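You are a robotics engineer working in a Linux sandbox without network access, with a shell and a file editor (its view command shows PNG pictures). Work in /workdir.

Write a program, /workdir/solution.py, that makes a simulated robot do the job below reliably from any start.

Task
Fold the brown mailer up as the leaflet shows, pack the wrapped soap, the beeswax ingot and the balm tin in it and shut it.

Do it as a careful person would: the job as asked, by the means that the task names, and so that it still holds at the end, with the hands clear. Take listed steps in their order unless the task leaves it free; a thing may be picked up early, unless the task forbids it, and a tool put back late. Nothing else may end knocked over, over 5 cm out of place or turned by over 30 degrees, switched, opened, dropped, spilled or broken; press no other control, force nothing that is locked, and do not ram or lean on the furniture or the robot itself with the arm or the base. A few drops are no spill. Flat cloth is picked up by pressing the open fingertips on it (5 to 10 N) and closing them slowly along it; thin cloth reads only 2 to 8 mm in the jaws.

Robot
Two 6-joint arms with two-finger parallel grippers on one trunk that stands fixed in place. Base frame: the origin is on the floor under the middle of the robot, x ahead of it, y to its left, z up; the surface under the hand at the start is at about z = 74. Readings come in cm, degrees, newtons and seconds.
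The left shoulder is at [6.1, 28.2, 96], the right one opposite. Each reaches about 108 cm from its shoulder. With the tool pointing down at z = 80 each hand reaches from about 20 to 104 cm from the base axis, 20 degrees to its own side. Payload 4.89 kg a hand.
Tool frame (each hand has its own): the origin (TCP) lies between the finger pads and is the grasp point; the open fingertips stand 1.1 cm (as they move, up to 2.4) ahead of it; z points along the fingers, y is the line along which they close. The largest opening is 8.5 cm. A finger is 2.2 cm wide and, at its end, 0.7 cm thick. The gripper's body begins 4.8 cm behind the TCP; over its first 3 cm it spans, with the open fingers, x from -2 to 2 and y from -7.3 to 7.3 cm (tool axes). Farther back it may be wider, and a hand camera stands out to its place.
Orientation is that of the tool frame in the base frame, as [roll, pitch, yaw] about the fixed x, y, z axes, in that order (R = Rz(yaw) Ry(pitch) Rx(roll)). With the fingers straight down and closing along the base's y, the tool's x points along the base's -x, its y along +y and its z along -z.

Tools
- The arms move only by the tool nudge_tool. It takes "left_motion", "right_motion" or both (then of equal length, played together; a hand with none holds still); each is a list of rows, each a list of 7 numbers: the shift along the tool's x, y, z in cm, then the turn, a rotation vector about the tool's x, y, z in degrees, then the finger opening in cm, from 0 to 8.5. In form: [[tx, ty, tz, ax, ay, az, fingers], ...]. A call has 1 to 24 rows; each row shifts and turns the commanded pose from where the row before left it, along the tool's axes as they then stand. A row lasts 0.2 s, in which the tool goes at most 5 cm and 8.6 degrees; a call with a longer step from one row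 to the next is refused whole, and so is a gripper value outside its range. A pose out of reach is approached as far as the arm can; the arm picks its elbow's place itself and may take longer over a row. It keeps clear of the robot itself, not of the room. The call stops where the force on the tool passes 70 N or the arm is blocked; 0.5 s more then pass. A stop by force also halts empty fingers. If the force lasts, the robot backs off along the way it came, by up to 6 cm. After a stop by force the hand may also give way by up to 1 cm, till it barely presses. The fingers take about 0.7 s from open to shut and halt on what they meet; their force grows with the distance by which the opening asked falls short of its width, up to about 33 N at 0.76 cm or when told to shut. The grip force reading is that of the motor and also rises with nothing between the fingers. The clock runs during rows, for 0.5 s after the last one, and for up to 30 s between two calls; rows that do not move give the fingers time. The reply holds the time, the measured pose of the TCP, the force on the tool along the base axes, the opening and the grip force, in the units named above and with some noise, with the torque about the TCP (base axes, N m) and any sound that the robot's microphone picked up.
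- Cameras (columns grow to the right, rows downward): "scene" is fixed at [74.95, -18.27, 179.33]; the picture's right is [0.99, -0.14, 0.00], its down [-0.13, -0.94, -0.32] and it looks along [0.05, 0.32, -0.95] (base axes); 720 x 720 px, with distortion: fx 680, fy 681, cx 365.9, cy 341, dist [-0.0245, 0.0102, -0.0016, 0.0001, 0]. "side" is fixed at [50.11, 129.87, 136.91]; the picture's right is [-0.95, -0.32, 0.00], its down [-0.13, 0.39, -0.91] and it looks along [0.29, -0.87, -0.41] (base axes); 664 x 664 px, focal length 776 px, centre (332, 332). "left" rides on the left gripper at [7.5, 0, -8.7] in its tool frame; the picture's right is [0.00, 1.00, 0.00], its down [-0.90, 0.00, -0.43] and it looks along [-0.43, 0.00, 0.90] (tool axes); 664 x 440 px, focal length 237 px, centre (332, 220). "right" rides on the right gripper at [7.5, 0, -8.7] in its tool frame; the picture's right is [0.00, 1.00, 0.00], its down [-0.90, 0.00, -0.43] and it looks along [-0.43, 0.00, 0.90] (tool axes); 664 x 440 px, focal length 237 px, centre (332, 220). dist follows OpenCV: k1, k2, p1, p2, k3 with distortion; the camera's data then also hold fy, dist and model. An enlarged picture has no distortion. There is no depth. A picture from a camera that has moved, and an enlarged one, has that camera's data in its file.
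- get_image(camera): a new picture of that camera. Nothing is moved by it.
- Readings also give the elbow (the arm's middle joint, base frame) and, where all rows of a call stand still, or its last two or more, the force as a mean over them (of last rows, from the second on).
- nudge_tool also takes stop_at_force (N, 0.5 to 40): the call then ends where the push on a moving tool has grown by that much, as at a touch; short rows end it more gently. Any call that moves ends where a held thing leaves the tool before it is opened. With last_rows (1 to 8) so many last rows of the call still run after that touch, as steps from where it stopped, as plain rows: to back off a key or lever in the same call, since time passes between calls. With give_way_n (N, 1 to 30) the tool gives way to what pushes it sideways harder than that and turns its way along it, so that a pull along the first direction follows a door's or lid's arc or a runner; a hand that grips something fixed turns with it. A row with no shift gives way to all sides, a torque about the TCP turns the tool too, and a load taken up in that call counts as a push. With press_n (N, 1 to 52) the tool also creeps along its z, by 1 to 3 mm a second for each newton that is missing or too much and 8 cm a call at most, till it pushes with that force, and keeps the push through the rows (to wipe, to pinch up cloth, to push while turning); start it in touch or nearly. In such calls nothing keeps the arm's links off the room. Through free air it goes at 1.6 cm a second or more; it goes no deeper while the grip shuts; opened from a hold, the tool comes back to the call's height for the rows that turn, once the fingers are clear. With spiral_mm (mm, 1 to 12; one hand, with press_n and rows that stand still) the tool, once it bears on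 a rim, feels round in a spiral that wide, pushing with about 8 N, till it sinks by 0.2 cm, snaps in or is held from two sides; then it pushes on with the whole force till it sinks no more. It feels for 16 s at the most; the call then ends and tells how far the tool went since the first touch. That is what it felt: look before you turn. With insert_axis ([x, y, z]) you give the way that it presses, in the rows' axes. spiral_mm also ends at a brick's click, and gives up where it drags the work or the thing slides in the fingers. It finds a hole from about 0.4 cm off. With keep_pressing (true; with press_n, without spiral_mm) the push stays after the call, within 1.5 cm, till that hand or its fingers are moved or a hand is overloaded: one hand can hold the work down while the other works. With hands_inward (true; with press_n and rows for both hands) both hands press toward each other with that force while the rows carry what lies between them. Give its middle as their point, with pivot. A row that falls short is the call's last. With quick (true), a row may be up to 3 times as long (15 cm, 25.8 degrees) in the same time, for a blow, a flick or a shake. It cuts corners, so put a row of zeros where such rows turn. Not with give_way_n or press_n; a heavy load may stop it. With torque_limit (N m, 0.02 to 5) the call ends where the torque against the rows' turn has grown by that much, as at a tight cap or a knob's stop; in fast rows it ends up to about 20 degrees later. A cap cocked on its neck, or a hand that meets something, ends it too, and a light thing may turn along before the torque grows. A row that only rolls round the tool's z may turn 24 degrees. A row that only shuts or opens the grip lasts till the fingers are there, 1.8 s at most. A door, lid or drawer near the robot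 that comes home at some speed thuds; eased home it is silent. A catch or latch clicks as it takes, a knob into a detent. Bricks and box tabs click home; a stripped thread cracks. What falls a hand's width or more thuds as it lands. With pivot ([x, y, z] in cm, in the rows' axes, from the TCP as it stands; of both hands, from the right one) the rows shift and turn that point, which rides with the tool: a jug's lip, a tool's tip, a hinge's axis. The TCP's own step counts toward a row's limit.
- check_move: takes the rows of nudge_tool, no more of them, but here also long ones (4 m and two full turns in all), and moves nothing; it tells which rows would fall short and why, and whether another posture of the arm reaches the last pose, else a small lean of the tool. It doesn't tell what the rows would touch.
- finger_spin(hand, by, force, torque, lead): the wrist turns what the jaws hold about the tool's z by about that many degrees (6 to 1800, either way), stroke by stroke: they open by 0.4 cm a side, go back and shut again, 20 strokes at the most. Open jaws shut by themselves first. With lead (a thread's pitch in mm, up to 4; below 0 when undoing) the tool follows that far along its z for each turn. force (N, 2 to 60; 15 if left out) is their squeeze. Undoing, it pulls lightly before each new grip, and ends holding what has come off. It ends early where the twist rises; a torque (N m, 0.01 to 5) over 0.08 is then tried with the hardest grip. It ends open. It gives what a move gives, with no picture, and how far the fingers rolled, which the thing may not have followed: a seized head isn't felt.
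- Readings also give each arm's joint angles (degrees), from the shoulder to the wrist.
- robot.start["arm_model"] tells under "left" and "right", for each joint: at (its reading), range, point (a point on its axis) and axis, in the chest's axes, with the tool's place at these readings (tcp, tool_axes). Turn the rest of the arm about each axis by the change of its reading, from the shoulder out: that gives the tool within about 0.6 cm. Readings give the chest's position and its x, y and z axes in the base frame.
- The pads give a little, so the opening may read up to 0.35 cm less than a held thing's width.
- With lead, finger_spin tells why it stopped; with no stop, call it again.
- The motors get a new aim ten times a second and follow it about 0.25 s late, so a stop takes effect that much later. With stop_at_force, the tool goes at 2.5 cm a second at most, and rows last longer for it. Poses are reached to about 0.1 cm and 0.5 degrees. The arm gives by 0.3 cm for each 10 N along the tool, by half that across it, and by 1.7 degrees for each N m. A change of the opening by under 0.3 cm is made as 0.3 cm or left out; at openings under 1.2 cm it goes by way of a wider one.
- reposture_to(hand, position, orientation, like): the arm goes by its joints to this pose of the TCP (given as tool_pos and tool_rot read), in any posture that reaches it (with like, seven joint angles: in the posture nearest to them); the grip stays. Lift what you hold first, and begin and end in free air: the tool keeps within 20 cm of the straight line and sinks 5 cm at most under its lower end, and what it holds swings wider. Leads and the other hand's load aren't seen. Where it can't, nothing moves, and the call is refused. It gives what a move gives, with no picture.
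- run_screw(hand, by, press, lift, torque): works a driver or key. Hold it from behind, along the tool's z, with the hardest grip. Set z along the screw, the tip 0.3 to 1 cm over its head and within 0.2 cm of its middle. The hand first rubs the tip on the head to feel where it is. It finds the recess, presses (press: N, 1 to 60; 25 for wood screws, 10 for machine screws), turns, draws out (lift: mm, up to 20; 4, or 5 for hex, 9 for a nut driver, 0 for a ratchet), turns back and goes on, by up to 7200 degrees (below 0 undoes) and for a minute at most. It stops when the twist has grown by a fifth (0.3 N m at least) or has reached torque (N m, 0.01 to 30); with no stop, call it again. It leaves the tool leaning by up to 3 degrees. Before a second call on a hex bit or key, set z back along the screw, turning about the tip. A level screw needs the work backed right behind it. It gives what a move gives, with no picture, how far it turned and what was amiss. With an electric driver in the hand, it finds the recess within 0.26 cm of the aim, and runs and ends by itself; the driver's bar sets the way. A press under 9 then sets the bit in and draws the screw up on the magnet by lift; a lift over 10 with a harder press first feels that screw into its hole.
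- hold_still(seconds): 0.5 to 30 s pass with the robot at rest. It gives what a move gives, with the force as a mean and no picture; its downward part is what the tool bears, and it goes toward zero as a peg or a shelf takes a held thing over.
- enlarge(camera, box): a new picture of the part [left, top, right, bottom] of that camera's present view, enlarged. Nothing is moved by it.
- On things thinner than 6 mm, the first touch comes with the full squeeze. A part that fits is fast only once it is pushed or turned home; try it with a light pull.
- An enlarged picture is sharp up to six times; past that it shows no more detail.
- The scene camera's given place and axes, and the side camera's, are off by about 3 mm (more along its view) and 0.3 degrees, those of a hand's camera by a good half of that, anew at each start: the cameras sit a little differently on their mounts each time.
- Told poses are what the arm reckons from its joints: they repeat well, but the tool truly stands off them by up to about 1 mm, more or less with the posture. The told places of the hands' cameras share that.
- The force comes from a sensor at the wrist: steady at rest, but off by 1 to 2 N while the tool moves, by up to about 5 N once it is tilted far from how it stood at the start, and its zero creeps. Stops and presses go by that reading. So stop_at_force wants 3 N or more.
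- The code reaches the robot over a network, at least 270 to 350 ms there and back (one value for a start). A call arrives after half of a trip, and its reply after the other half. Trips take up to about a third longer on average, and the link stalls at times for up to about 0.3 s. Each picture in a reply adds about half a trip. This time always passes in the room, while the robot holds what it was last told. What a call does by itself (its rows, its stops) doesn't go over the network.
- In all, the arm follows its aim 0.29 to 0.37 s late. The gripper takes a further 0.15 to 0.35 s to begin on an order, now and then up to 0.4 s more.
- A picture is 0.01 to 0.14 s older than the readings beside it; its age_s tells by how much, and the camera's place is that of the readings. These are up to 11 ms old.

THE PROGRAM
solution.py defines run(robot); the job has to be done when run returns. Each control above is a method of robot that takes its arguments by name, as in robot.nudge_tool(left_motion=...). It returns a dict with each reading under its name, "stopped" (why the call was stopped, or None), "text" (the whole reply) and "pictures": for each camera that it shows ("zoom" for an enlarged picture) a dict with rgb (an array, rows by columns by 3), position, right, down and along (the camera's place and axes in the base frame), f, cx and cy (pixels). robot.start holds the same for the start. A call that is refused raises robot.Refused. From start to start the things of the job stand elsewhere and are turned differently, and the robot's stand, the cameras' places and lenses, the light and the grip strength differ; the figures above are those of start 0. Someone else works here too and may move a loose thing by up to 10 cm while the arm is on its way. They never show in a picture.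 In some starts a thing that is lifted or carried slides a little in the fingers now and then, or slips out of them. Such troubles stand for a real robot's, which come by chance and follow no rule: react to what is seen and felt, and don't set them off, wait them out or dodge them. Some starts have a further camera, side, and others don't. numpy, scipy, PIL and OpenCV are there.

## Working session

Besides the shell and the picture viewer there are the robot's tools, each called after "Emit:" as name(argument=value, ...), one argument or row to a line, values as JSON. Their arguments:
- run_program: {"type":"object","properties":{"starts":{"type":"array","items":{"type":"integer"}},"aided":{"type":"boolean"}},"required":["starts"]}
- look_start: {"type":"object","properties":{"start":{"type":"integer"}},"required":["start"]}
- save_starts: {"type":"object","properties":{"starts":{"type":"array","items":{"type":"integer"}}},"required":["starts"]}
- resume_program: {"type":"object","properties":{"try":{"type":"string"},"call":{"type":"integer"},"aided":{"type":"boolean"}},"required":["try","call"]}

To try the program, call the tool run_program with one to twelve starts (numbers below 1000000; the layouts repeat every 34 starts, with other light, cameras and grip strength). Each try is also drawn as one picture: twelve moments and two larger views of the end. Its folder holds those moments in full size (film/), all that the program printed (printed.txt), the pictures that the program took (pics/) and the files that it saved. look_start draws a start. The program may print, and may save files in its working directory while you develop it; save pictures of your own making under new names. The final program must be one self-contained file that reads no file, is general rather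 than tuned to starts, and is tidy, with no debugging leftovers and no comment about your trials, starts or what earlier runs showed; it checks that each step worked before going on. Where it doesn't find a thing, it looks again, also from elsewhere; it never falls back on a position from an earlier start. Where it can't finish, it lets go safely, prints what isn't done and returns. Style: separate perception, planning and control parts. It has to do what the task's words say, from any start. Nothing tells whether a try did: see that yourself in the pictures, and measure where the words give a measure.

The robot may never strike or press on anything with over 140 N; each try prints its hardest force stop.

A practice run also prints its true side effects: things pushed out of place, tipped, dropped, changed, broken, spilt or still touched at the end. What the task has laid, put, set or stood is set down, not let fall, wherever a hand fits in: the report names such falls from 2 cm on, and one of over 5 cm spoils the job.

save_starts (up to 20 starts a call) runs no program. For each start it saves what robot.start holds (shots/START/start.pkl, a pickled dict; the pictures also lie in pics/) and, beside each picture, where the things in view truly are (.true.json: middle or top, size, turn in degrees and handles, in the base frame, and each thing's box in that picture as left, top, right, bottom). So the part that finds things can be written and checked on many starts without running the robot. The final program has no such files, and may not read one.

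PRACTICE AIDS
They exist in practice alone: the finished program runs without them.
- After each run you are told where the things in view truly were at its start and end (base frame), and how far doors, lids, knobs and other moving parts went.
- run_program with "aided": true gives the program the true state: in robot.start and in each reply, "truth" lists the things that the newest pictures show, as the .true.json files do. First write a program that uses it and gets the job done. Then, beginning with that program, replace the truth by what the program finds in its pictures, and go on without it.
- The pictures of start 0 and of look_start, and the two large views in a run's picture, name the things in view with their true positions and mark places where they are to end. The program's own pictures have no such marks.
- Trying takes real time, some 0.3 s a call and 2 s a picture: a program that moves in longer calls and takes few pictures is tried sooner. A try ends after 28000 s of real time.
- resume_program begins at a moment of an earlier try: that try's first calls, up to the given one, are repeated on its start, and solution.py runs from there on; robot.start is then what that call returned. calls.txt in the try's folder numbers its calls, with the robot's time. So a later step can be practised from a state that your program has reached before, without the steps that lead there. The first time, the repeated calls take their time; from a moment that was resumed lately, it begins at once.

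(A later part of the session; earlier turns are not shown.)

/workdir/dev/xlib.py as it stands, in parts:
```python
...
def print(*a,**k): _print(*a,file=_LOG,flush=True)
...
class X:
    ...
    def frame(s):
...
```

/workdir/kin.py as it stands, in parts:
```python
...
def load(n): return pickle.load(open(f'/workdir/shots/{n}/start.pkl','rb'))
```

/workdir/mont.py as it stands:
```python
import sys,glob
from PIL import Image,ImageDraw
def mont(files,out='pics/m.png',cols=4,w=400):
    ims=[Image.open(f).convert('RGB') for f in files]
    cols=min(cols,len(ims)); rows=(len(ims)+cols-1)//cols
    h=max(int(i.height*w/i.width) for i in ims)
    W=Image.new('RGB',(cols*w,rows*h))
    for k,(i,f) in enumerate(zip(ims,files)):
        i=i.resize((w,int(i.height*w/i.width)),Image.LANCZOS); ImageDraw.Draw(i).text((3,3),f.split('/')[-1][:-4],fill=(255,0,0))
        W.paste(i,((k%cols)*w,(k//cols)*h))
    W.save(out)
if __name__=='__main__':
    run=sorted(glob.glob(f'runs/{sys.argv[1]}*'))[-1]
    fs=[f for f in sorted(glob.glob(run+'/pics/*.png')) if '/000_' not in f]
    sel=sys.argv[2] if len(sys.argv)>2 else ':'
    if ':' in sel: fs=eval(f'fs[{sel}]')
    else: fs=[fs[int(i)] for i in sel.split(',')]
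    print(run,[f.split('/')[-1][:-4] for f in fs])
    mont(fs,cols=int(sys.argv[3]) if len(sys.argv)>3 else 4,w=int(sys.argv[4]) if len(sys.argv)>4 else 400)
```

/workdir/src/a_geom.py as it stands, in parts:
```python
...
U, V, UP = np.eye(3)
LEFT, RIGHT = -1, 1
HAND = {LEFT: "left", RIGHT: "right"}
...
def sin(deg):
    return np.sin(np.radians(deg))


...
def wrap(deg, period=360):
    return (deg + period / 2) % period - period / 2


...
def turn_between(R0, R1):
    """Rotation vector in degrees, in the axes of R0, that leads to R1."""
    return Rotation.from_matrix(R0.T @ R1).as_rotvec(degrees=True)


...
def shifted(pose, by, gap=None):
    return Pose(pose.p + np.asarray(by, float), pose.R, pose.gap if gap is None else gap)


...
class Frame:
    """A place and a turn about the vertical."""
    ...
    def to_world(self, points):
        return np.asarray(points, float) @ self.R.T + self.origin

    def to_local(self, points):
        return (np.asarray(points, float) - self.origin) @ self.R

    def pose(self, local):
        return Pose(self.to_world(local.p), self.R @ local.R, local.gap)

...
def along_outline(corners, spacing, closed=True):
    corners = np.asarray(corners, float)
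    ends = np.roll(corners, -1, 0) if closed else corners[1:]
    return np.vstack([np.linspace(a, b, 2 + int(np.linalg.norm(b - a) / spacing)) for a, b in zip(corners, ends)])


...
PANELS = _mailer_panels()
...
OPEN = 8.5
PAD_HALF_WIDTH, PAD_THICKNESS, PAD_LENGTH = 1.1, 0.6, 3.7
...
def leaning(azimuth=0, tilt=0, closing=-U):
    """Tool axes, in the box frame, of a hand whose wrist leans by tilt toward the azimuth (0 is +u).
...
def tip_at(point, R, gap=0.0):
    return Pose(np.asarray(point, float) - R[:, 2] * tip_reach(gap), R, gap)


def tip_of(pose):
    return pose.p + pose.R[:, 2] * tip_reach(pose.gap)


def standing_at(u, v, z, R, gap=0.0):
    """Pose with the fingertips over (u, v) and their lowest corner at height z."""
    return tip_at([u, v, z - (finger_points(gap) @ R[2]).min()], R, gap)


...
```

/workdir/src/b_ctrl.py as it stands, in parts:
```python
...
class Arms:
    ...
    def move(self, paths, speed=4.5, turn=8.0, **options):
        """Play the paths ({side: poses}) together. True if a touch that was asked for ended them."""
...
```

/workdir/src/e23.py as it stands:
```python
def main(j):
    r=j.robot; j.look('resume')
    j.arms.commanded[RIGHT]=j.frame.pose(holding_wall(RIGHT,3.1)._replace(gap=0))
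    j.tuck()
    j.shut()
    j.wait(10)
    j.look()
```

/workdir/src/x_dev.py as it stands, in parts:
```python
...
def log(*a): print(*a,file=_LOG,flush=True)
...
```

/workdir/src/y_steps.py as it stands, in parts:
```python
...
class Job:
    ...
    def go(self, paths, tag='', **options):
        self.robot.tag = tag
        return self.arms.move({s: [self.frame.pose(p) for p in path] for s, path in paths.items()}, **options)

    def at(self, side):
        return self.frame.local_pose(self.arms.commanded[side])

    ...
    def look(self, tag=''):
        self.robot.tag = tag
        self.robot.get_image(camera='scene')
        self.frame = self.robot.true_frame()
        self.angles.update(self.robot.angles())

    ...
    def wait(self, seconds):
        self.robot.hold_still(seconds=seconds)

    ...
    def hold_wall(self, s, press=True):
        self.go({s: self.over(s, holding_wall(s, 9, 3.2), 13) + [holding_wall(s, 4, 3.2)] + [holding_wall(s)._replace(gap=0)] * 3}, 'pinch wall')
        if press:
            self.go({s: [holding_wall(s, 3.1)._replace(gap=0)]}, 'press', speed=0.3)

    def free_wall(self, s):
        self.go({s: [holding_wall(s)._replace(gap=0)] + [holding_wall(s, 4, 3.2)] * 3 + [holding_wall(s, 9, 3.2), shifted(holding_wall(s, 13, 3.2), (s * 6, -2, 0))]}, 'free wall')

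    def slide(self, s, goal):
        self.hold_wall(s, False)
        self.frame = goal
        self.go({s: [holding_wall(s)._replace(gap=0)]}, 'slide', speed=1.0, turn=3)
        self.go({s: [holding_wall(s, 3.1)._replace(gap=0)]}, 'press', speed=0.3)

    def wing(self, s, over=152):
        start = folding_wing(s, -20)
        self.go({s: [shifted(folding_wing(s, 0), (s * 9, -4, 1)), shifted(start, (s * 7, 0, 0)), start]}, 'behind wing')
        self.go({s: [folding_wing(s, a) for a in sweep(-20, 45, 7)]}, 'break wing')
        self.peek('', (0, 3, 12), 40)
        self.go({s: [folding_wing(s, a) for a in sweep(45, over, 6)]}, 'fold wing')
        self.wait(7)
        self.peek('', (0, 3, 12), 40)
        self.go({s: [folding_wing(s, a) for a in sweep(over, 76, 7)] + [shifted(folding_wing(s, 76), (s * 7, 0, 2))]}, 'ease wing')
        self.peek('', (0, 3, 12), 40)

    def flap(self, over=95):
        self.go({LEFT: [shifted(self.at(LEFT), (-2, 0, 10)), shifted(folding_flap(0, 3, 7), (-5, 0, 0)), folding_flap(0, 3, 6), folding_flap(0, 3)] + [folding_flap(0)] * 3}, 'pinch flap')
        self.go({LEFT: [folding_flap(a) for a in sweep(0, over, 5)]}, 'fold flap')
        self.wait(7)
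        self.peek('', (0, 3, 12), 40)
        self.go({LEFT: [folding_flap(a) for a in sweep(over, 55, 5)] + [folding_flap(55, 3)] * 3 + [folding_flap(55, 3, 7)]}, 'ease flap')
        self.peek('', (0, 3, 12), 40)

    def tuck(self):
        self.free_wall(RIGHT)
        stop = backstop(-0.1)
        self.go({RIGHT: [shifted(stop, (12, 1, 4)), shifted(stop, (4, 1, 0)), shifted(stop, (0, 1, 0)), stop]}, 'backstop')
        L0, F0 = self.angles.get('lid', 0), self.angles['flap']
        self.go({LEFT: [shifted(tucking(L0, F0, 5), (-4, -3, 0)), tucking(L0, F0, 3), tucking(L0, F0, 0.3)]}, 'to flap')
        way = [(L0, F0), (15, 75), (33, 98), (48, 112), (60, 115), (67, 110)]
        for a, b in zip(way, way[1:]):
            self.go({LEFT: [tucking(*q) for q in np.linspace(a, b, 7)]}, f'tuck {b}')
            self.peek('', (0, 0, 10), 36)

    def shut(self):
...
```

```bash
cd /workdir; python3 - <<'E'
s=open('src/y_steps.py').read()
new='''    def reaches(self, side, poses):
        track = [self.arms.commanded[side]] + poses
        rows = [[*map(float, a.R.T @ (b.p - a.p)), *map(float, turn_between(a.R, b.R)), b.gap] for a, b in zip(track, track[1:])]
        r = self.robot.check_move(**{HAND[side] + '_motion': rows})
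        log('   check', {k: v for k, v in r.items() if k not in ('text', 'pictures') and not k.startswith(('left_', 'right_'))})

    def find_item(self, name):
        self.robot.get_image(camera='right')
        t = self.robot.T[name]
        log('   item', t)
        return Frame(*t['centre'][:2], t['foot_top_z'][0], t['yaw'])

    def world(self, paths, tag='', **options):
        self.robot.tag = tag
        return self.arms.move(paths, **options)

    def pick(self, name):
        length, width, height = GOODS[name]
        spot = self.find_item(name)
        heading = 180 if length == width else 180 + wrap(spot.yaw + 10, 180) - 10
        spot = Frame(*spot.origin, heading + 90)
        grasp = lambda z, gap: spot.pose(packing(0, 0, z, gap))
        wide = min(width + 2.4, OPEN)
        now = self.arms.commanded[RIGHT]
        self.reaches(RIGHT, [grasp(6, wide), grasp(0, wide)])
        self.reaches(RIGHT, [grasp(6, wide), shifted(grasp(0, wide), (25, 0, 0))])
        self.world({RIGHT: [shifted(now, UP * max(0, self.table + 14 - now.p[2])), grasp(11, wide), grasp(5, wide)]}, 'to item')
        self.find_item(name)
        self.world({RIGHT: [grasp(1.0, wide)]}, 'around', speed=1.5)
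        self.world({RIGHT: [grasp(-1.0, wide)]}, 'feel', speed=0.25, stop_at_force=3)
        low = tip_of(self.arms.commanded[RIGHT])[2] - PAD_HALF_WIDTH * sin(20) - spot.origin[2]
        self.world({RIGHT: [grasp(low + 0.3, width)._replace(gap=wide)] + [grasp(low + 0.3, width)._replace(gap=0)] * 2}, f'grip {low:.2f}')
        self.world({RIGHT: [grasp(4, width)._replace(gap=0)]}, 'lift', speed=1.5)

    def put(self, name, u, v):
        length, width, height = GOODS[name]
        held = lambda u, v, z: packing(u, v, z, width)._replace(gap=0)
        self.go({RIGHT: [held(22, -2, 5), held(18, -2, 9.5), held(u, -1, 9.5), held(u, v, 8), held(u, v, 2.0)]}, 'carry', speed=3)
        self.go({RIGHT: [held(u, v, 0)]}, 'set down', speed=0.25, stop_at_force=3)
        down = self.at(RIGHT)
        self.go({RIGHT: [shifted(down, UP * 0.05, width + 0.8)] * 2 + [packing(u, v, 3.2, width + 0.8)]}, 'release', speed=1.5)
        self.find_item(name)

    def push_aside(self, name, s, v):
        length, width, height = GOODS[name]
        start, end = s * (2.2 - width / 2 - 1.4), s * (7.7 - width - PAD_THICKNESS)
        self.go({RIGHT: [packing(start, v, 3.4)] * 4 + [packing(start, v, 0.6)]}, 'beside', speed=1.5)
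        self.go({RIGHT: [packing(end, v, 0.6)] * 2}, 'push', speed=0.4)
        self.go({RIGHT: [packing(end - s * 0.6, v, 0.8), packing(end - s * 1.0, v, 3)]}, 'off', speed=1.5)

    def pack(self):
        for name, s, v in (('wrapped soap', LEFT, 0.4), ('balm tin', RIGHT, 1.4), ('beeswax ingot', 0, 0.3)):
            self.pick(name)
            self.look()
            self.put(name, s * 2.2, v)
            if s:
                self.push_aside(name, s, v)
            self.go({RIGHT: [packing(0, 0, 10, self.at(RIGHT).gap), packing(0, -1, 13, 6)]}, 'out')
            self.look()
            self.robot.get_image(camera='right')
            for k in GOODS:
                log('   ', k, self.frame.to_local(self.robot.T[k]['centre']), self.robot.T[k]['yaw'], self.robot.T[k]['tilt'])

    def wing('''
s=s.replace("    def wing(",new,1)
s+='''

GOODS = {'wrapped soap': (7.4, 4.8, 1.9), 'beeswax ingot': (8.0, 3.2, 1.6), 'balm tin': (5.0, 5.0, 1.7)}


def packing(u, v, z, gap=0.0):
    return standing_at(u, v, z, leaning(-90, 20), gap)
'''
s=s.replace("way = [(L0, F0), (15, 75), (33, 98), (48, 112), (60, 115), (67, 110)]","way = [(L0, F0), (15, 75), (33, 98), (48, 115), (60, 120), (67, 113)]")
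open('src/y_steps.py','w').write(s)
open('src/e24.py','w').write('''def main(j):
    r=j.robot; j.look('resume')
    j.slide(LEFT,Frame(69.5,22,74,-90))
    j.free_wall(LEFT)
    j.go({LEFT:[tip_at((-26,-6,18),leaning(180,25))]})
    j.look('slid')
    j.pack()
    j.go({RIGHT:[tip_at((24,-6,16),leaning(0,25))]})
    j.hold_wall(LEFT)
    j.look()
    j.wing(RIGHT)
    j.free_wall(LEFT); j.hold_wall(RIGHT)
    j.look()
    j.wing(LEFT)
    j.flap()
    j.look()
    j.tuck()
    j.shut()
    j.wait(10)
    j.look()
''')
E
./mk e24
```

```text
(no output)
```

Emit:
resume_program(
  try="038_start33",
  call=137,
  aided=true,
)

```text
start 33: the program ran to its end; ended at 595 s after 123 calls; force stops 0; side effects: none; picture: runs/044_start33/film.png
truly, at the start (base frame, cm): brown mailer middle [73.3, 28.8, 74.1], turned -97.0 degrees; wrapped soap middle [89.6, -13.8, 75.8], turned -15.0 degrees; brown mailer inside top [73.7, 28.8, 74.3], turned -97.0 degrees; beeswax ingot middle [87.5, -21.7, 75.7], turned -15.0 degrees; balm tin middle [85.5, -29.7, 75.7], turned -15.0 degrees; brown mailer front wall middle [63.6, 30.0, 74.1], turned to 0.0 degrees (shut 90.0, open 0.0); brown mailer right front ear middle [62.2, 17.2, 74.1], turned to -0.0 degrees (shut 90.0, open 0.0); brown mailer right outer wall middle [71.7, 15.2, 74.1], turned to 0.0 degrees (shut 90.0, open 0.0); brown mailer right wall top middle [71.3, 11.5, 74.1], turned to 0.0 degrees (shut 90.0, open 0.0); brown mailer back wall middle [83.0, 27.7, 74.1], turned to -0.0 degrees (shut 90.0, open 0.0); brown mailer right inner wall middle [70.8, 7.8, 74.1], turned to 0.0 degrees (shut 90.0, open 0.0); brown mailer left front ear middle [65.2, 42.8, 74.1], turned to -0.0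 degrees (shut 90.0, open 0.0); brown mailer right back ear middle [81.4, 14.9, 74.1], turned to 0.0 degrees (shut 90.0, open 0.0); brown mailer left outer wall middle [74.9, 42.5, 74.1], turned to 0.0 degrees (shut 90.0, open 0.0); brown mailer left wall top middle [75.3, 46.2, 74.1], turned to 0.0 degrees (shut 90.0, open 0.0); brown mailer left back ear middle [84.4, 40.5, 74.1], turned to 0.0 degrees (shut 90.0, open 0.0)
truly, at the end (base frame, cm): brown mailer middle [68.4, 21.6, 74.1], turned -86.0 degrees; brown mailer inside top [68.8, 21.6, 74.3], turned -86.0 degrees; beeswax ingot middle [87.5, -21.8, 75.7], turned -15.0 degrees; balm tin middle [70.8, 15.9, 75.1], turned -5.0 degrees; brown mailer left wall top middle [67.7, 31.6, 81.0], turned to 87.5 degrees (shut 90.0, open 0.0); brown mailer left front ear middle [64.2, 31.3, 77.5], turned to 89.6 degrees (shut 90.0, open 0.0); brown mailer left lid wing middle [67.9, 30.8, 78.2], turned to 89.4 degrees (shut 90.0, open 0.0); brown mailer left outer wall middle [67.7, 31.9, 77.6], turned to 89.6 degrees (shut 90.0, open 0.0); brown mailer left inner wall middle [67.8, 31.2, 77.6], turned to 91.9 degrees (shut 90.0, open 0.0); brown mailer right wall top middle [69.2, 11.6, 81.0], turned to 83.6 degrees (shut 90.0, open 0.0); brown mailer right back ear middle [72.6, 11.9, 77.4], turned to 89.6 degrees (shut 90.0, open 0.0); brown mailer right outer wall middle [69.2, 11.3, 77.6], turned to 89.6 degrees (shut 90.0, open 0.0); brown mailer right lid wing middle [69.2, 12.4, 78.2], turned to 89.2 degrees (shut 90.0, open 0.0); brown mailer right inner wall middle [69.1, 12.0, 77.7], turned to 95.7 degrees (shut 90.0, open 0.0); brown mailer lid middle [68.5, 21.6, 80.7], turned to 91.2 degrees (shut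 90.0, open 0.0); brown mailer front wall middle [62.0, 21.2, 77.5], turned to 89.3 degrees (shut 90.0, open 0.0)
truly, parts that move: brown mailer front wall turns from 90 (shut) to 0 (open) degrees: 0 at the start, 0 to 89.6 on the way, 89.3 at the end; brown mailer right front ear turns from 90 (shut) to 0 (open) degrees: -0 at the start, -0 to 89.6 on the way, 89.6 at the end; brown mailer right outer wall turns from 90 (shut) to 0 (open) degrees: 0 at the start, 0 to 90.3 on the way, 89.6 at the end; brown mailer right wall top turns from 90 (shut) to 0 (open) degrees: 0 at the start, 0 to 85.3 on the way, 83.6 at the end; brown mailer back wall turns from 90 (shut) to 0 (open) degrees: -0 at the start, -0 to 91.1 on the way, 90.9 at the end; brown mailer right inner wall turns from 90 (shut) to 0 (open) degrees: 0 at the start, 0 to 95.7 on the way, 95.7 at the end; brown mailer left front ear turns from 90 (shut) to 0 (open) degrees: -0 at the start, -0 to 89.9 on the way, 89.6 at the end; brown mailer right back ear turns from 90 (shut) to 0 (open) degrees: 0 at the start, 0 to 89.9 on the way, 89.6 at the end
```

```bash
cd /workdir; ./lg 044 +1 330 | sed 's/\(R\|L\)\(fear\|bear\|top\|inner\|outer\)=[0-9.]* *//g' | head -95 | cut -c1-330
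```

```text
/workdir/runs/044_start33
[1] resume LOOK scene ([61.7, 22.2, 74.1], -90.0, 0) 
[2] pinch wall t=334.0 | l [-10. -2.48 4.45] F[0.8 0.4 0.8] g0.95/29 p-5
[3] slide t=336.5 | l [-9.97 -2.54 4.44] F[0.7 0.8 1.1] g0.95/30 p-4
[4] press t=338.0 | l [-9.99 -2.57 4.42] F[ 0.9 -2.3 20.7] g0.95/30 p-4
[5] free wall t=341.2 | l [-16. -4.61 13.53] F[1.5 0.6 0.4] g3.25/0 p-12
[6] t=343.1 | l [-26. -6.01 18.03] F[-0.1 0. -0.2] g0.0/24 p-30
[7] slid LOOK scene ([69.4, 22.0, 74.1], -90.0, 0) 
[8] LOOK right ([69.4, 22.0, 74.1], -90.0, 0) 
 item {'name': 'wrapped soap', 'centre': [89.6, -13.8, 75.8], 'size': [7.4, 4.8, 1.9], 'yaw': -15.0, 'tilt': 0, 'foot_top_z': [74.9, 76.8]}
[9] check_move every row is in reach
 check {'stopped': None, 'every row is in reach': '', 'truth': [{'name': 'brown mailer', 'centre': [69.4, 22.0, 74.1], 'size': [20.6, 12.8, 0.3], 'yaw': -90.0, 'tilt': 0, 'foot_top_z': [74.0, 74.3]}, {'name': 'wrapped soap', 'centre': [89.6, -13.8, 75.8], 'size': [7.4, 4.8, 1.9], 'yaw': -15.0, 'tilt': 0, 'foot_top_z': [74.9, 76.
[10] check_move right hand would fall short: row 2 (row 2: joint 3 at its end (1 is at the shoulder); short by 13.5 cm and 0.0 degrees; no clear posture reaches the last pose from here)
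 check {'stopped': None, 'right hand would fall short': 'row 2 (row 2: joint 3 at its end (1 is at the shoulder); short by 13.5 cm and 0.0 degrees; no clear posture reaches the last pose from here)', 'truth': [{'name': 'brown mailer', 'centre': [69.4, 22.0, 74.1], 'size': [20.6, 12.8, 0.3], 'yaw': -90.0, 'tilt': 0, 'foot_top_z':
[11] to item t=347.7 | r [35.81 20.2 6.33] F[ 0.2 -0.7 1. ] g7.2/0 p13
[12] LOOK right ([69.4, 22.0, 74.1], -90.0, 0) flap=1.0 front=89.2
 item {'name': 'wrapped soap', 'centre': [89.6, -13.8, 75.8], 'size': [7.4, 4.8, 1.9], 'yaw': -15.0, 'tilt': 0, 'foot_top_z': [74.9, 76.8]}
[13] around t=349.7 | r [35.8 20.22 2.27] F[ 0.1 -0.5 0.6] g7.2/0 p13
[14] feel t=351.8 TOUCH | r [35.79 20.2 1.19] F[ 0.6 -1. 1.9] g7.2/0 p13
[15] grip -0.09 t=354.6 | r [35.73 20.13 1.56] F[-0.4 -0.6 3.4] g4.79/29 p13
[16] lift t=356.1 | r [35.72 20.12 5.3 ] F[ 0.3 -0.6 -0.1] g4.79/30 p13
[17] LOOK scene ([69.4, 22.0, 74.1], -90.0, 0) flap=1.0 front=89.2
[18] carry t=361.9 | r [-2.21 0.37 2.18] F[ 0.1 -0.5 0.1] g4.79/29 p42
[19] set down t=364.4 TOUCH | r [-2.23 0.32 0.93] F[-0.3 -1.1 1.3] g4.79/29 p42
[20] release t=366.5 | r [-2.26 0.33 3.56] F[ 0. -0.6 0.5] g5.6/0 p42
[21] LOOK right ([69.4, 22.0, 74.1], -90.0, 0) front=89.3 back=89.2 
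 item {'name': 'wrapped soap', 'centre': [69.8, 24.3, 75.2], 'size': [7.4, 4.8, 1.9], 'yaw': 0.0, 'tilt': 0, 'foot_top_z': [74.3, 76.2]}
[22] beside t=369.5 | r [1.62 0.35 0.99] F[ 0.2 -0.2 0.9] g0.0/24 p40
[23] push t=372.6 | r [-2.29 0.26 0.93] F[ 0.4 -0.9 0.2] g0.0/24 p42
[24] off t=374.1 | r [-1.28 0.33 3.3 ] F[ 0.1 -1.3 0.2] g0.0/23 p41
[25] out t=376.3 | r [-0.01 -1.12 13.33] F[ 0. -0.8 0.3] g5.96/0 p41
[26] LOOK scene ([69.4, 22.0, 74.1], -90.0, 0) flap=1.0 front=89.3 back=89.2 
[27] LOOK right ([69.4, 22.0, 74.1], -90.0, 0) flap=1.0 front=89.3 back=89.2 
 wrapped soap [-6. 0.5 1.2] -4.0 0
 beeswax ingot [43.7 18.1 1.7] -15.0 0
 balm tin [51.7 16.1 1.7] -15.0 0
[28] LOOK right ([69.4, 22.0, 74.1], -90.0, 0) flap=1.0 front=89.3 back=89.2 
 item {'name': 'balm tin', 'centre': [85.5, -29.7, 75.7], 'size': [5.0, 5.0, 1.7], 'yaw': -15.0, 'tilt': 0, 'foot_top_z': [74.9, 76.6]}
[29] check_move every row is in reach
 check {'stopped': None, 'every row is in reach': '', 'truth': [{'name': 'brown mailer', 'centre': [69.4, 22.0, 74.1], 'size': [20.6, 12.8, 0.3], 'yaw': -90.0, 'tilt': 0, 'foot_top_z': [74.0, 74.3]}, {'name': 'wrapped soap', 'centre': [69.9, 28.0, 75.2], 'size': [7.4, 4.8, 1.9], 'yaw': -4.0, 'tilt': 0, 'foot_top_z': [74.3, 76.2]
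[30] check_move right hand would fall short: row 2 (row 2: joint 3 at its end (1 is at the shoulder); short by 4.4 cm and 0.0 degrees; no clear posture reaches the last pose from here)
 check {'stopped': None, 'right hand would fall short': 'row 2 (row 2: joint 3 at its end (1 is at the shoulder); short by 4.4 cm and 0.0 degrees; no clear posture reaches the last pose from here)', 'truth': [{'name': 'brown mailer', 'centre': [69.4, 22.0, 74.1], 'size': [20.6, 12.8, 0.3], 'yaw': -90.0, 'tilt': 0, 'foot_top_z': 
[31] to item t=382.4 | r [51.75 15.96 6.48] F[ 0.4 -0.5 1.2] g7.45/0 p-1
[32] LOOK right ([69.4, 22.0, 74.1], -90.0, 0) flap=1.0 front=89.3 back=89.2 
 item {'name': 'balm tin', 'centre': [85.5, -29.7, 75.7], 'size': [5.0, 5.0, 1.7], 'yaw': -15.0, 'tilt': 0, 'foot_top_z': [74.9, 76.6]}
[33] around t=384.3 | r [51.72 15.93 2.44] F[-0. -0.4 0.7] g7.45/0 p-1
[34] feel t=386.5 TOUCH | r [51.73 15.94 1.2 ] F[ 0.2 -0.6 1.6] g7.45/0 p-1
[35] grip -0.10 t=389.3 | r [51.76 15.91 1.5 ] F[ 0.3 -0.3 0.8] g4.87/30 p-1
[36] lift t=390.8 | r [51.77 15.89 5.23] F[ 0.2 -0.3 -0.2] g4.87/30 p-1
[37] LOOK scene ([69.4, 22.0, 74.1], -90.0, 0) flap=1.0 front=89.3 back=89.2 
[38] carry t=397.0 | r [2.3 1.39 2.22] F[ 0.2 -0.7 0.5] g4.87/30 p39
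[39] set down t=399.4 TOUCH | r [2.29 1.38 0.89] F[ 0.4 -1.3 1.9] g4.87/30 p39
[40] release t=401.5 | r [2.33 1.31 3.55] F[ 0.7 -0.9 0. ] g5.77/0 p39
[41] LOOK right ([69.4, 22.0, 74.1], -90.0, 0) back=89.3 front=89.3 
 item {'name': 'balm tin', 'centre': [70.9, 19.7, 75.1], 'size': [5.0, 5.0, 1.7], 'yaw': -14.0, 'tilt': 0, 'foot_top_z': [74.3, 76.0]}
[42] beside t=404.5 | r [-1.61 1.32 1.01] F[-0.1 -1. 1. ] g0.0/22 p41
[43] push t=407.6 | r [2.18 1.37 0.93] F[-0.3 -0.6 0.8] g0.0/22 p39
[44] off t=409.2 | r [1.17 1.33 3.36] F[-0.1 -1.2 0.2] g0.0/22 p39
[45] out t=411.4 | r [ 0.12 -1.06 13.35] F[ 0.2 -0.9 -0.1] g6.05/0 p41
[46] LOOK scene ([69.4, 22.0, 74.1], -90.0, 0) flap=1.0 front=89.3 back=89.3 
[47] LOOK right ([69.4, 22.0, 74.1], -90.0, 0) flap=1.0 front=89.3 back=89.3 
 wrapped soap [-6. 0.5 1.2] -4.0 0
 beeswax ingot [43.7 18.1 1.7] -15.0 0
 balm tin [5.7 1.9 1.1] -9.0 0
[48] LOOK right ([69.4, 22.0, 74.1], -90.0, 0) flap=1.0 front=89.3 back=89.3 
 item {'name': 'beeswax ingot', 'centre': [87.5, -21.7, 75.7], 'size': [8.0, 3.2, 1.6], 'yaw': -15.0, 'tilt': 0, 'foot_top_z': [74.9, 76.5]}
[49] check_move every row is in reach
 check {'stopped': None, 'every row is in reach': '', 'truth': [{'name': 'brown mailer', 'centre': [69.4, 22.0, 74.1], 'size': [20.6, 12.8, 0.3], 'yaw': -90.0, 'tilt': 0, 'foot_top_z': [74.0, 74.3]}, {'name': 'wrapped soap', 'centre': [69.9, 28.0, 75.2], 'size': [7.4, 4.8, 1.9], 'yaw': -4.0, 'tilt': 0, 'foot_top_z': [74.3, 76.2]
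[50] check_move right hand would fall short: row 2 (row 2: joint 3 at its end (1 is at the shoulder); short by 8.6 cm and 0.0 degrees; no clear posture reaches the last pose from here)
 check {'stopped': None, 'right hand would fall short': 'row 2 (row 2: joint 3 at its end (1 is at the shoulder); short by 8.6 cm and 0.0 degrees; no clear posture reaches the last pose from here)', 'truth': [{'name': 'brown mailer', 'centre': [69.4, 22.0, 74.1], 'size': [20.6, 12.8, 0.3], 'yaw': -90.0, 'tilt': 0, 'foot_top_z': 
[51] to item t=417.0 | r [43.81 17.95 6.44] F[-0.1 -1.3 1.4] g5.71/0 p7
[52] LOOK right ([70.1, 21.6, 74.1], -86.0, 0) flap=1.0 lid=-1.0 front=89.3 Rwing=-1.4 back=89.3
 item {'name': 'beeswax ingot', 'centre': [87.5, -21.7, 75.7], 'size': [8.0, 3.2, 1.6], 'yaw': -15.0, 'tilt': 0, 'foot_top_z': [74.9, 76.5]}
[53] around t=419.0 | r [43.84 17.94 2.49] F[-0.2 -0.9 0.9] g5.71/0 p7
[54] feel t=421.4 TOUCH | r [43.82 17.97 1.19] F[-0. -1.6 1.2] g5.4/0 p7
[55] grip -0.04 t=423.5 | r [43.8 17.94 1.47] F[ 0.1 -1. 0.7] g3.19/30 p7
[56] lift t=425.1 | r [43.81 17.93 5.15] F[-0.2 -1.2 0.3] g2.63/2 p7
[57] LOOK scene ([70.1, 21.6, 74.1], -86.0, 0) flap=1.0 lid=-1.0 front=89.3 Rwing=-1.4
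[58] carry t=426.3 stopped in row 1 (right hand): the held thing left the tool; the commanded pose is now the measured one | r [44.24 14.13 5.17] F[-0.2 -1.1 0.3] g0.0/24 p7
[59] t=431.8 | r [0.03 0.25 2.27] F[ 0.3 -0.8 1.3] g0.0/24 p40
[60] set down t=434.7 TOUCH | r [0.03 0.25 0.58] F[-0.2 -0.7 1.5] g0.0/20 p40
[61] release t=436.8 | r [0.02 0.16 3.59] F[-0. -1.6 0.3] g4.0/0 p40
[62] LOOK right ([70.1, 21.6, 74.1], -86.0, 0) front=89.3 back=89.3 lid=-1.0 
 item {'name': 'beeswax ingot', 'centre': [87.5, -21.8, 75.7], 'size': [8.0, 3.2, 1.6], 'yaw': -15.0, 'tilt': 0, 'foot_top_z': [74.9, 76.5]}
[63] out t=439.5 | r [ 0.07 -1.11 13.34] F[-0.5 -1.1 0.9] g5.99/0 p40
[64] LOOK scene ([70.1, 21.6, 74.1], -86.0, 0) lid=-1.0 flap=1.0 front=89.3 back=89.3 Rwing=-1.4 
[65] LOOK right ([70.1, 21.6, 74.1], -86.0, 0) lid=-1.0 flap=1.0 front=89.3 back=89.3 Rwing=-1.4 
 wrapped soap [-5.98 0.51 1.2 ] -1.0 0
 beeswax ingot [44.41 14.67 1.7 ] -15.0 0
 balm tin [5.73 1.88 1.1 ] -6.0 0
[66] t=442.5 | r [24. -6.07 15.99] F[ 0.8 -0.2 0.1] g0.0/24 p13
[67] pinch wall t=446.8 | l [-9.92 -2.39 4.44] F[0.9 0.7 1.5] g0.95/30 p-2
[68] press t=448.4 | l [-9.91 -2.38 4.42] F[ 0.5 -2. 18.7] g0.95/30 p-2
[69] LOOK scene ([70.1, 21.6, 74.1], -86.0, 0) front=89.3 back=89.3 lid=-1.0 Rwing=-1.4 
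[70] behind wing t=453.8 | l [-9.95 -2.34 4.42] F[ 1.1 -1.7 18.4] g0.95/30 p-2 | r [12.84 9.1 13.43] F[1.1 0.2 0.6] g0.0/24 p11
```

```bash
cd /workdir; ls runs/044_start33/pics | tr '\n' ' '; python3 - <<'E'
import glob
from mont import mont
fs=sorted(glob.glob('runs/044_start33/pics/*right.png'))
print(fs)
mont([fs[i] for i in (2,3,4,6,8,10)],cols=3,w=664)
E
./lg 044 +1 330 | sed 's/\(R\|L\)\(fear\|bear\|top\|inner\|outer\)=[0-9.]* *//g' | tail -32 | grep LOOK | cut -c1-130
```

```text
173_scene.json 173_scene.png 174_scene.json 174_scene.png 180_scene.json 180_scene.png 181_right.json 181_right.png 185_right.json 185_right.png 190_scene.json 190_scene.png 194_right.json 194_right.png 200_scene.json 200_scene.png 201_right.json 201_right.png 202_right.json 202_right.png 206_right.json 206_right.png 211_scene.json 211_scene.png 215_right.json 215_right.png 220_scene.json 220_scene.png 221_right.json 221_right.png 222_right.json 222_right.png 226_right.json 226_right.png 231_scene.json 231_scene.png 236_right.json 236_right.png 238_scene.json 238_scene.png 239_right.json 239_right.png 243_scene.json 243_scene.png 246_side.json 246_side.png 247_zoom.json 247_zoom.png 250_zoom.json 250_zoom.png 253_zoom.json 253_zoom.png 258_scene.json 258_scene.png 261_zoom.json 261_zoom.png 264_zoom.json 264_zoom.png 267_zoom.json 267_zoom.png 271_zoom.json 271_zoom.png 273_zoom.json 273_zoom.png 274_scene.json 274_scene.png 279_zoom.json 279_zoom.png 281_zoom.json 281_zoom.png 283_zoom.json 283_zoom.png 285_zoom.json 285_zoom.png 287_zoom.json 287_zoom.png 291_zoom.json 291_zoom.png 293_zoom.json 293_zoom.png 296_zoom.json 296_zoom.png 298_zoom.json 298_zoom.png 300_scene.json 300_scene.png ['runs/044_start33/pics/181_right.png', 'runs/044_start33/pics/185_right.png', 'runs/044_start33/pics/194_right.png',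 'runs/044_start33/pics/201_right.png', 'runs/044_start33/pics/202_right.png', 'runs/044_start33/pics/206_right.png', 'runs/044_start33/pics/215_right.png', 'runs/044_start33/pics/221_right.png', 'runs/044_start33/pics/222_right.png', 'runs/044_start33/pics/226_right.png', 'runs/044_start33/pics/236_right.png', 'runs/044_start33/pics/239_right.png']
[95] LOOK side ([70.1, 21.8, 74.1], -86.0, 0) flap=95.3 Lwing=89.5 Rwing=88.7 front=89.5 back=88.9
[97] LOOK side ([70.1, 21.8, 74.1], -86.0, 0) flap=55.7 Rwing=88.7 front=89.6 back=89.0 Lwing=89.5 lid=-0.7 
[98] LOOK scene ([70.1, 21.8, 74.1], -86.0, 0) flap=55.7 Rwing=88.7 front=89.6 back=89.0 Lwing=89.5 lid=-0.7 
[103] LOOK side ([69.9, 21.8, 74.1], -87.0, 0) flap=74.4 Rwing=88.6 back=91.1 lid=14.4 Lwing=89.4 front=89.6 
[105] LOOK side ([69.9, 21.8, 74.1], -87.0, 0) flap=100.0 lid=29.7 Rwing=88.6 back=91.1 Lwing=89.4 front=89.6 
[107] LOOK side ([70.1, 21.8, 74.1], -87.0, 0) flap=114.3 lid=42.1 Rwing=88.6 back=91.1 Lwing=89.4 front=89.6 
[109] LOOK side ([70.1, 21.8, 74.1], -87.0, 0) flap=117.8 lid=54.8 Rwing=88.6 back=91.1 front=89.6 Lwing=89.4 
[111] LOOK side ([70.1, 21.8, 74.1], -87.0, 0) flap=114.0 lid=66.2 front=89.6 Rwing=88.6 back=91.1 Lwing=89.4 
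[114] LOOK side ([68.4, 21.6, 74.1], -86.0, 0) flap=102.7 lid=70.4 front=89.0 back=91.1 Rwing=88.7 Lwing=89.4
[116] LOOK side ([68.4, 21.6, 74.1], -86.0, 0) flap=93.9 front=89.1 lid=85.4 back=91.1 Rwing=89.0 Lwing=89.4
[119] LOOK side ([68.4, 21.6, 74.1], -86.0, 0) front=89.3 flap=88.4 lid=91.3 back=90.9 Rwing=89.2 Lwing=89.4
[121] LOOK side ([68.4, 21.6, 74.1], -86.0, 0) Lwing=89.4 Rwing=89.2 lid=91.2
[123] LOOK scene ([68.4, 21.6, 74.1], -86.0, 0) Lwing=89.4 Rwing=89.2 lid=91.2
```

View /workdir/pics/m.png

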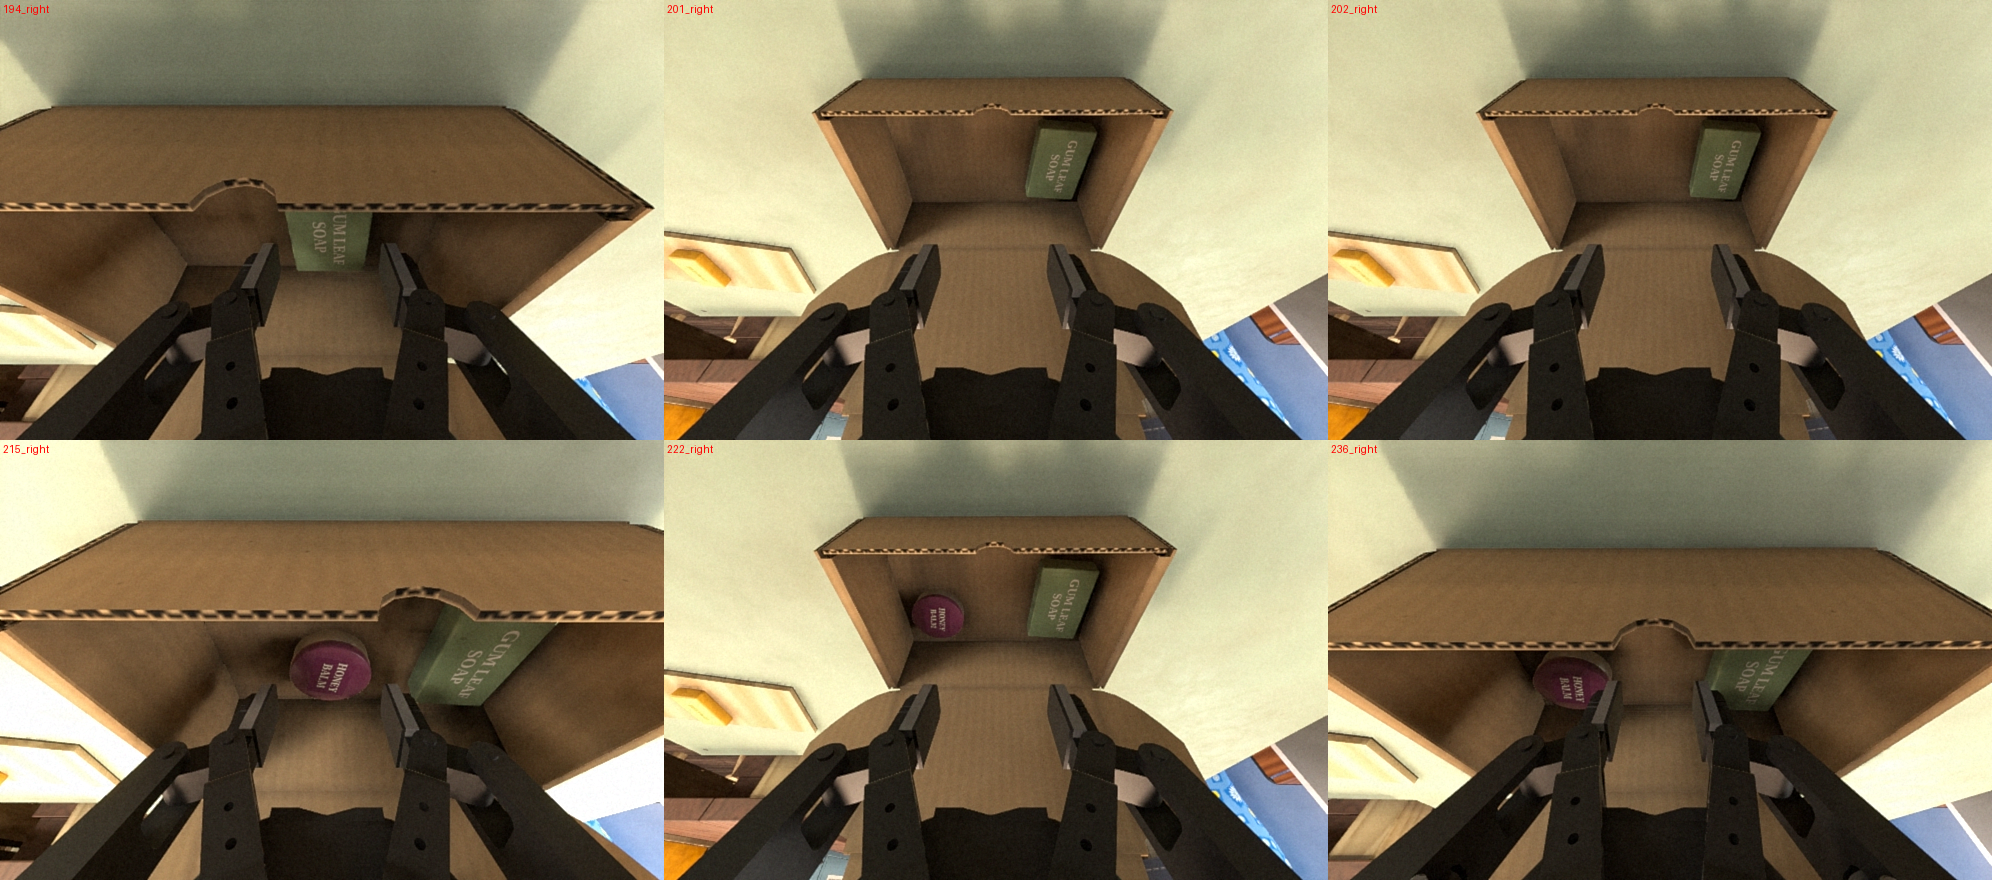

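```bash
cd /workdir; python3 - <<'E'
from PIL import Image
a=Image.open('runs/044_start33/pics/226_right.png').crop((180,60,480,300)).resize((900,720),Image.LANCZOS)
b=Image.open('runs/044_start33/pics/185_right.png').crop((100,60,400,300)).resize((900,720),Image.LANCZOS)
W=Image.new('RGB',(1800,720)); W.paste(a,(0,0)); W.paste(b,(900,0)); W.save('pics/m.png')
E
cat runs/044_start33/printed.txt | head -20; ls runs/044_start33; sed -n '225,234p' runs/044_start33/calls.txt | cut -c1-300
```

```text
calls.txt
film
film.png
log.txt
pics
printed.txt
solution.py
225 509.6 s hold_still
226 509.9 s enlarge
227 514.7 s nudge_tool
228 515.0 s enlarge
229 521.2 s nudge_tool
230 526.1 s nudge_tool
231 533.9 s hold_still
232 534.2 s enlarge
233 538.7 s nudge_tool
234 539.0 s enlarge
```

View /workdir/pics/m.png

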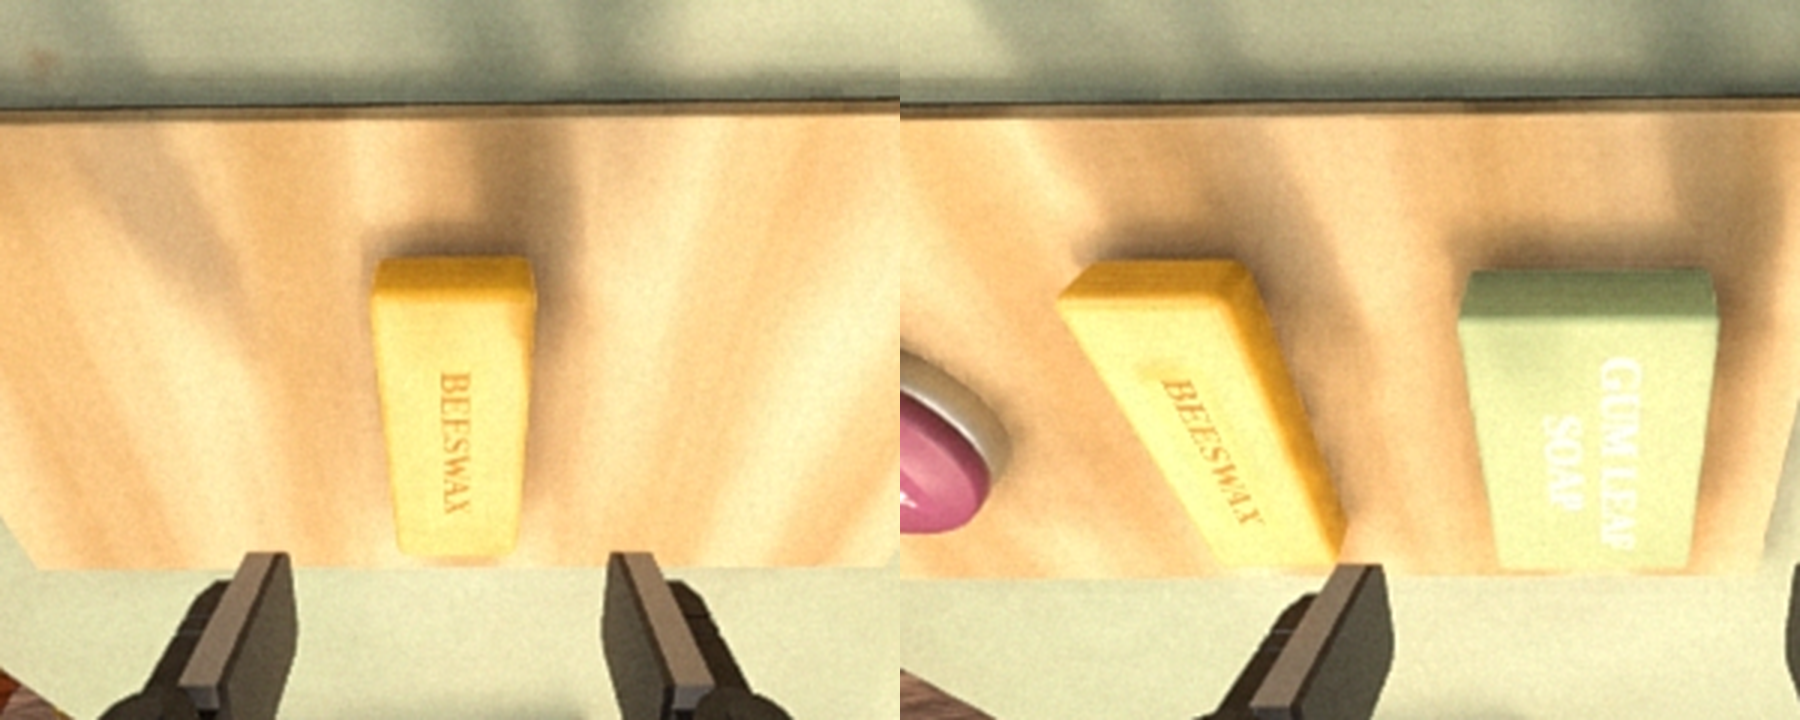

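```bash
cd /workdir; cat > /tmp/w.py <<'E'
exec(open('/workdir/clr.py').read())
import json,glob
from scipy.spatial import cKDTree
L=json.load(open('/workdir/layouts.json'))
blank=np.vstack([along_outline(p.outline,.5) for p in PANELS.values()]); blank=np.c_[blank,0*blank[:,0]]
zone=along_outline([(0,-8),(26,-8),(26,8),(22,8),(22,17),(16.5,17),(16.5,26),(0,26)],.5); zone=np.c_[zone,0*zone[:,0]]
for n in range(34):
    l=L[str(n)]; B=Frame(*l['b'],74,l['byaw']); 
    bp=along_outline([(-6.5,-13),(6.5,-13),(6.5,13),(-6.5,13)],.5); bp=B.to_world(np.c_[bp,0*bp[:,0]])
    def cl(F,P):
        q=B.to_local(F.to_world(P)); d=np.abs(q[:,:2])-[6.5,13]; return (np.linalg.norm(np.maximum(d,0),axis=1)+np.minimum(d.max(1),0)).min()
    f=Frame(*l['o'],74,l['yaw'])
    for y0 in np.arange(22,40,1.):
        g=Frame(60.7,y0,74,-90)
        if cl(g,zone)>0.2: break
    path=[Frame(*(f.origin + k * (g.origin - f.origin)), f.yaw + k * wrap(g.yaw - f.yaw)) for k in np.linspace(0,1,13)]
    print(n,l['o'],l['yaw'],l['b'],l['byaw'],'y0',y0,'path clr',np.round([cl(p,blank) for p in path[::2]],1))
E
python3 /tmp/w.py; python3 - <<'E'
import glob
from mont import mont
mont([f'/workdir/shots/{n}/pics/000_scene.png' if glob.glob(f'/workdir/shots/{n}/pics/000_scene.png') else glob.glob(f'/workdir/shots/{n}/pics/*scene.png')[0] for n in range(0,34)],out='/workdir/pics/m.png',cols=7,w=280)
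E
```

```text
0 [72.7, 29.3] -112.0 [87.8, -9.7] 167.0 y0 22.0 path clr [3.3 3.  2.7 2.5 2.4 2.4 2.8]
1 [73.3, 18.3] -74.0 [89.2, -19.8] -48.0 y0 22.0 path clr [ 8.2 10.3 12.5 14.7 15.3 16.1 17.3]
2 [71.0, 26.8] -59.0 [84.4, -11.1] -86.0 y0 22.0 path clr [8.  6.9 6.  6.  5.6 4.8 5.6]
3 [74.1, 25.7] -57.0 [88.3, -12.0] -3.0 y0 22.0 path clr [0.9 1.8 2.  2.8 7.  8.2 5.7]
4 [69.6, 21.6] -71.0 [74.6, -11.6] 77.0 y0 24.0 path clr [1.1 0.8 0.5 0.3 1.1 1.8 2.1]
5 [75.2, 28.6] -84.0 [73.6, -16.0] -75.0 y0 22.0 path clr [11.5 10.9 10.4 10.   9.5  9.1  8.7]
6 [71.6, 25.6] -77.0 [81.7, -22.4] 130.0 y0 22.0 path clr [13.3 13.6 14.5 15.5 16.6 17.6 16.6]
7 [78.8, 28.8] -161.0 [73.0, -18.9] -150.0 y0 22.0 path clr [6.8 5.4 6.5 7.9 8.5 6.2 4.7]
8 [76.7, 17.2] -127.0 [80.5, -16.8] 46.0 y0 22.0 path clr [1.1 1.8 2.9 4.4 5.6 6.3 7.2]
9 [71.5, 24.1] -70.0 [76.5, -21.6] -159.0 y0 22.0 path clr [7.3 7.7 7.8 7.6 7.8 8.2 8.7]
10 [77.4, 29.8] -54.0 [77.0, -9.0] 89.0 y0 24.0 path clr [9.5 7.6 5.9 4.5 3.3 2.9 2. ]
11 [74.0, 28.7] -44.0 [74.5, -10.6] -67.0 y0 22.0 path clr [8.1 4.8 4.8 5.2 4.4 4.2 4.4]
12 [81.0, 28.4] -167.0 [75.8, -13.8] -119.0 y0 25.0 path clr [4.2 5.4 6.2 8.  6.5 4.1 2.8]
13 [74.6, 22.6] -96.0 [83.9, -10.3] -14.0 y0 22.0 path clr [1.4 2.1 2.1 3.4 3.3 3.  3.2]
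14 [78.0, 20.7] -68.0 [74.6, -16.5] 174.0 y0 22.0 path clr [ 0.3 -0.2 -0.5 -0.3  0.4  0.8  3.1]
15 [71.7, 27.5] -73.0 [72.6, -11.8] -161.0 y0 27.0 path clr [0.4 1.  1.3 1.4 1.6 2.2 2.8]
16 [71.0, 32.1] -101.0 [88.1, -12.0] -52.0 y0 22.0 path clr [12.5 12.  11.6 11.4 11.4 11.3 11.3]
17 [72.5, 20.2] -73.0 [85.6, -20.8] 81.0 y0 22.0 path clr [ 7.7  8.4  9.3  9.9 10.3 11.  12.5]
18 [73.5, 24.5] -111.0 [71.3, -22.2] 4.0 y0 22.0 path clr [9.  8.5 8.1 7.7 7.5 7.3 7.3]
19 [73.8, 25.0] -42.0 [78.6, -8.6] -32.0 y0 25.0 path clr [ 1.7 -1.2 -1.7 -1.   0.9  4.7  4.2]
20 [71.4, 29.0] -103.0 [78.0, -11.5] 27.0 y0 26.0 path clr [3.8 3.8 3.8 3.8 3.9 3.9 4.1]
21 [76.1, 22.8] -78.0 [84.5, -16.9] -87.0 y0 22.0 path clr [ 8.8  8.8  9.1  9.4  9.4  9.3 10. ]
22 [72.8, 23.1] -62.0 [74.0, -17.1] -146.0 y0 22.0 path clr [6.7 3.1 0.9 1.6 1.7 1.9 3.5]
23 [72.7, 31.6] -45.0 [86.0, -10.6] 178.0 y0 22.0 path clr [8.  4.7 3.7 3.2 3.5 7.9 4.4]
24 [74.5, 23.8] -46.0 [74.7, -22.3] -163.0 y0 22.0 path clr [12.6  9.9  7.2  7.7  8.3  8.2  8.6]
25 [78.1, 24.3] -35.0 [76.1, -19.1] -167.0 y0 22.0 path clr [11.4  9.8  6.2  4.8  5.3  5.7  5.6]
26 [77.5, 14.5] -47.0 [74.9, -18.1] -100.0 y0 22.0 path clr [6.9 5.8 5.  4.6 4.6 5.7 7.2]
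27 [76.2, 24.6] -64.0 [78.3, -22.4] 1.0 y0 22.0 path clr [9.6 8.9 8.4 8.4 8.6 8.3 8.9]
28 [77.4, 27.0] -70.0 [80.4, -6.5] 97.0 y0 25.0 path clr [2.2 2.3 2.4 2.6 2.9 2.6 2.4]
29 [75.8, 39.5] -141.0 [81.2, 0.7] -98.0 y0 33.0 path clr [3.8 4.5 4.9 5.8 5.2 3.9 2.7]
30 [77.8, 24.2] -77.0 [85.5, -18.7] 15.0 y0 22.0 path clr [ 6.1  6.2  6.5  6.8  7.1  8.4 10.9]
31 [71.8, 25.0] -67.0 [73.4, -17.0] 178.0 y0 23.0 path clr [4.5 3.8 3.3 3.2 3.4 3.1 2.7]
32 [72.3, 21.4] -74.0 [80.8, -21.5] -93.0 y0 22.0 path clr [11.1 11.  11.1 11.7 12.1 12.2 12.2]
33 [73.3, 28.8] -97.0 [87.5, -21.7] -15.0 y0 22.0 path clr [14.3 14.5 15.  15.7 15.9 15.2 14.6]
```

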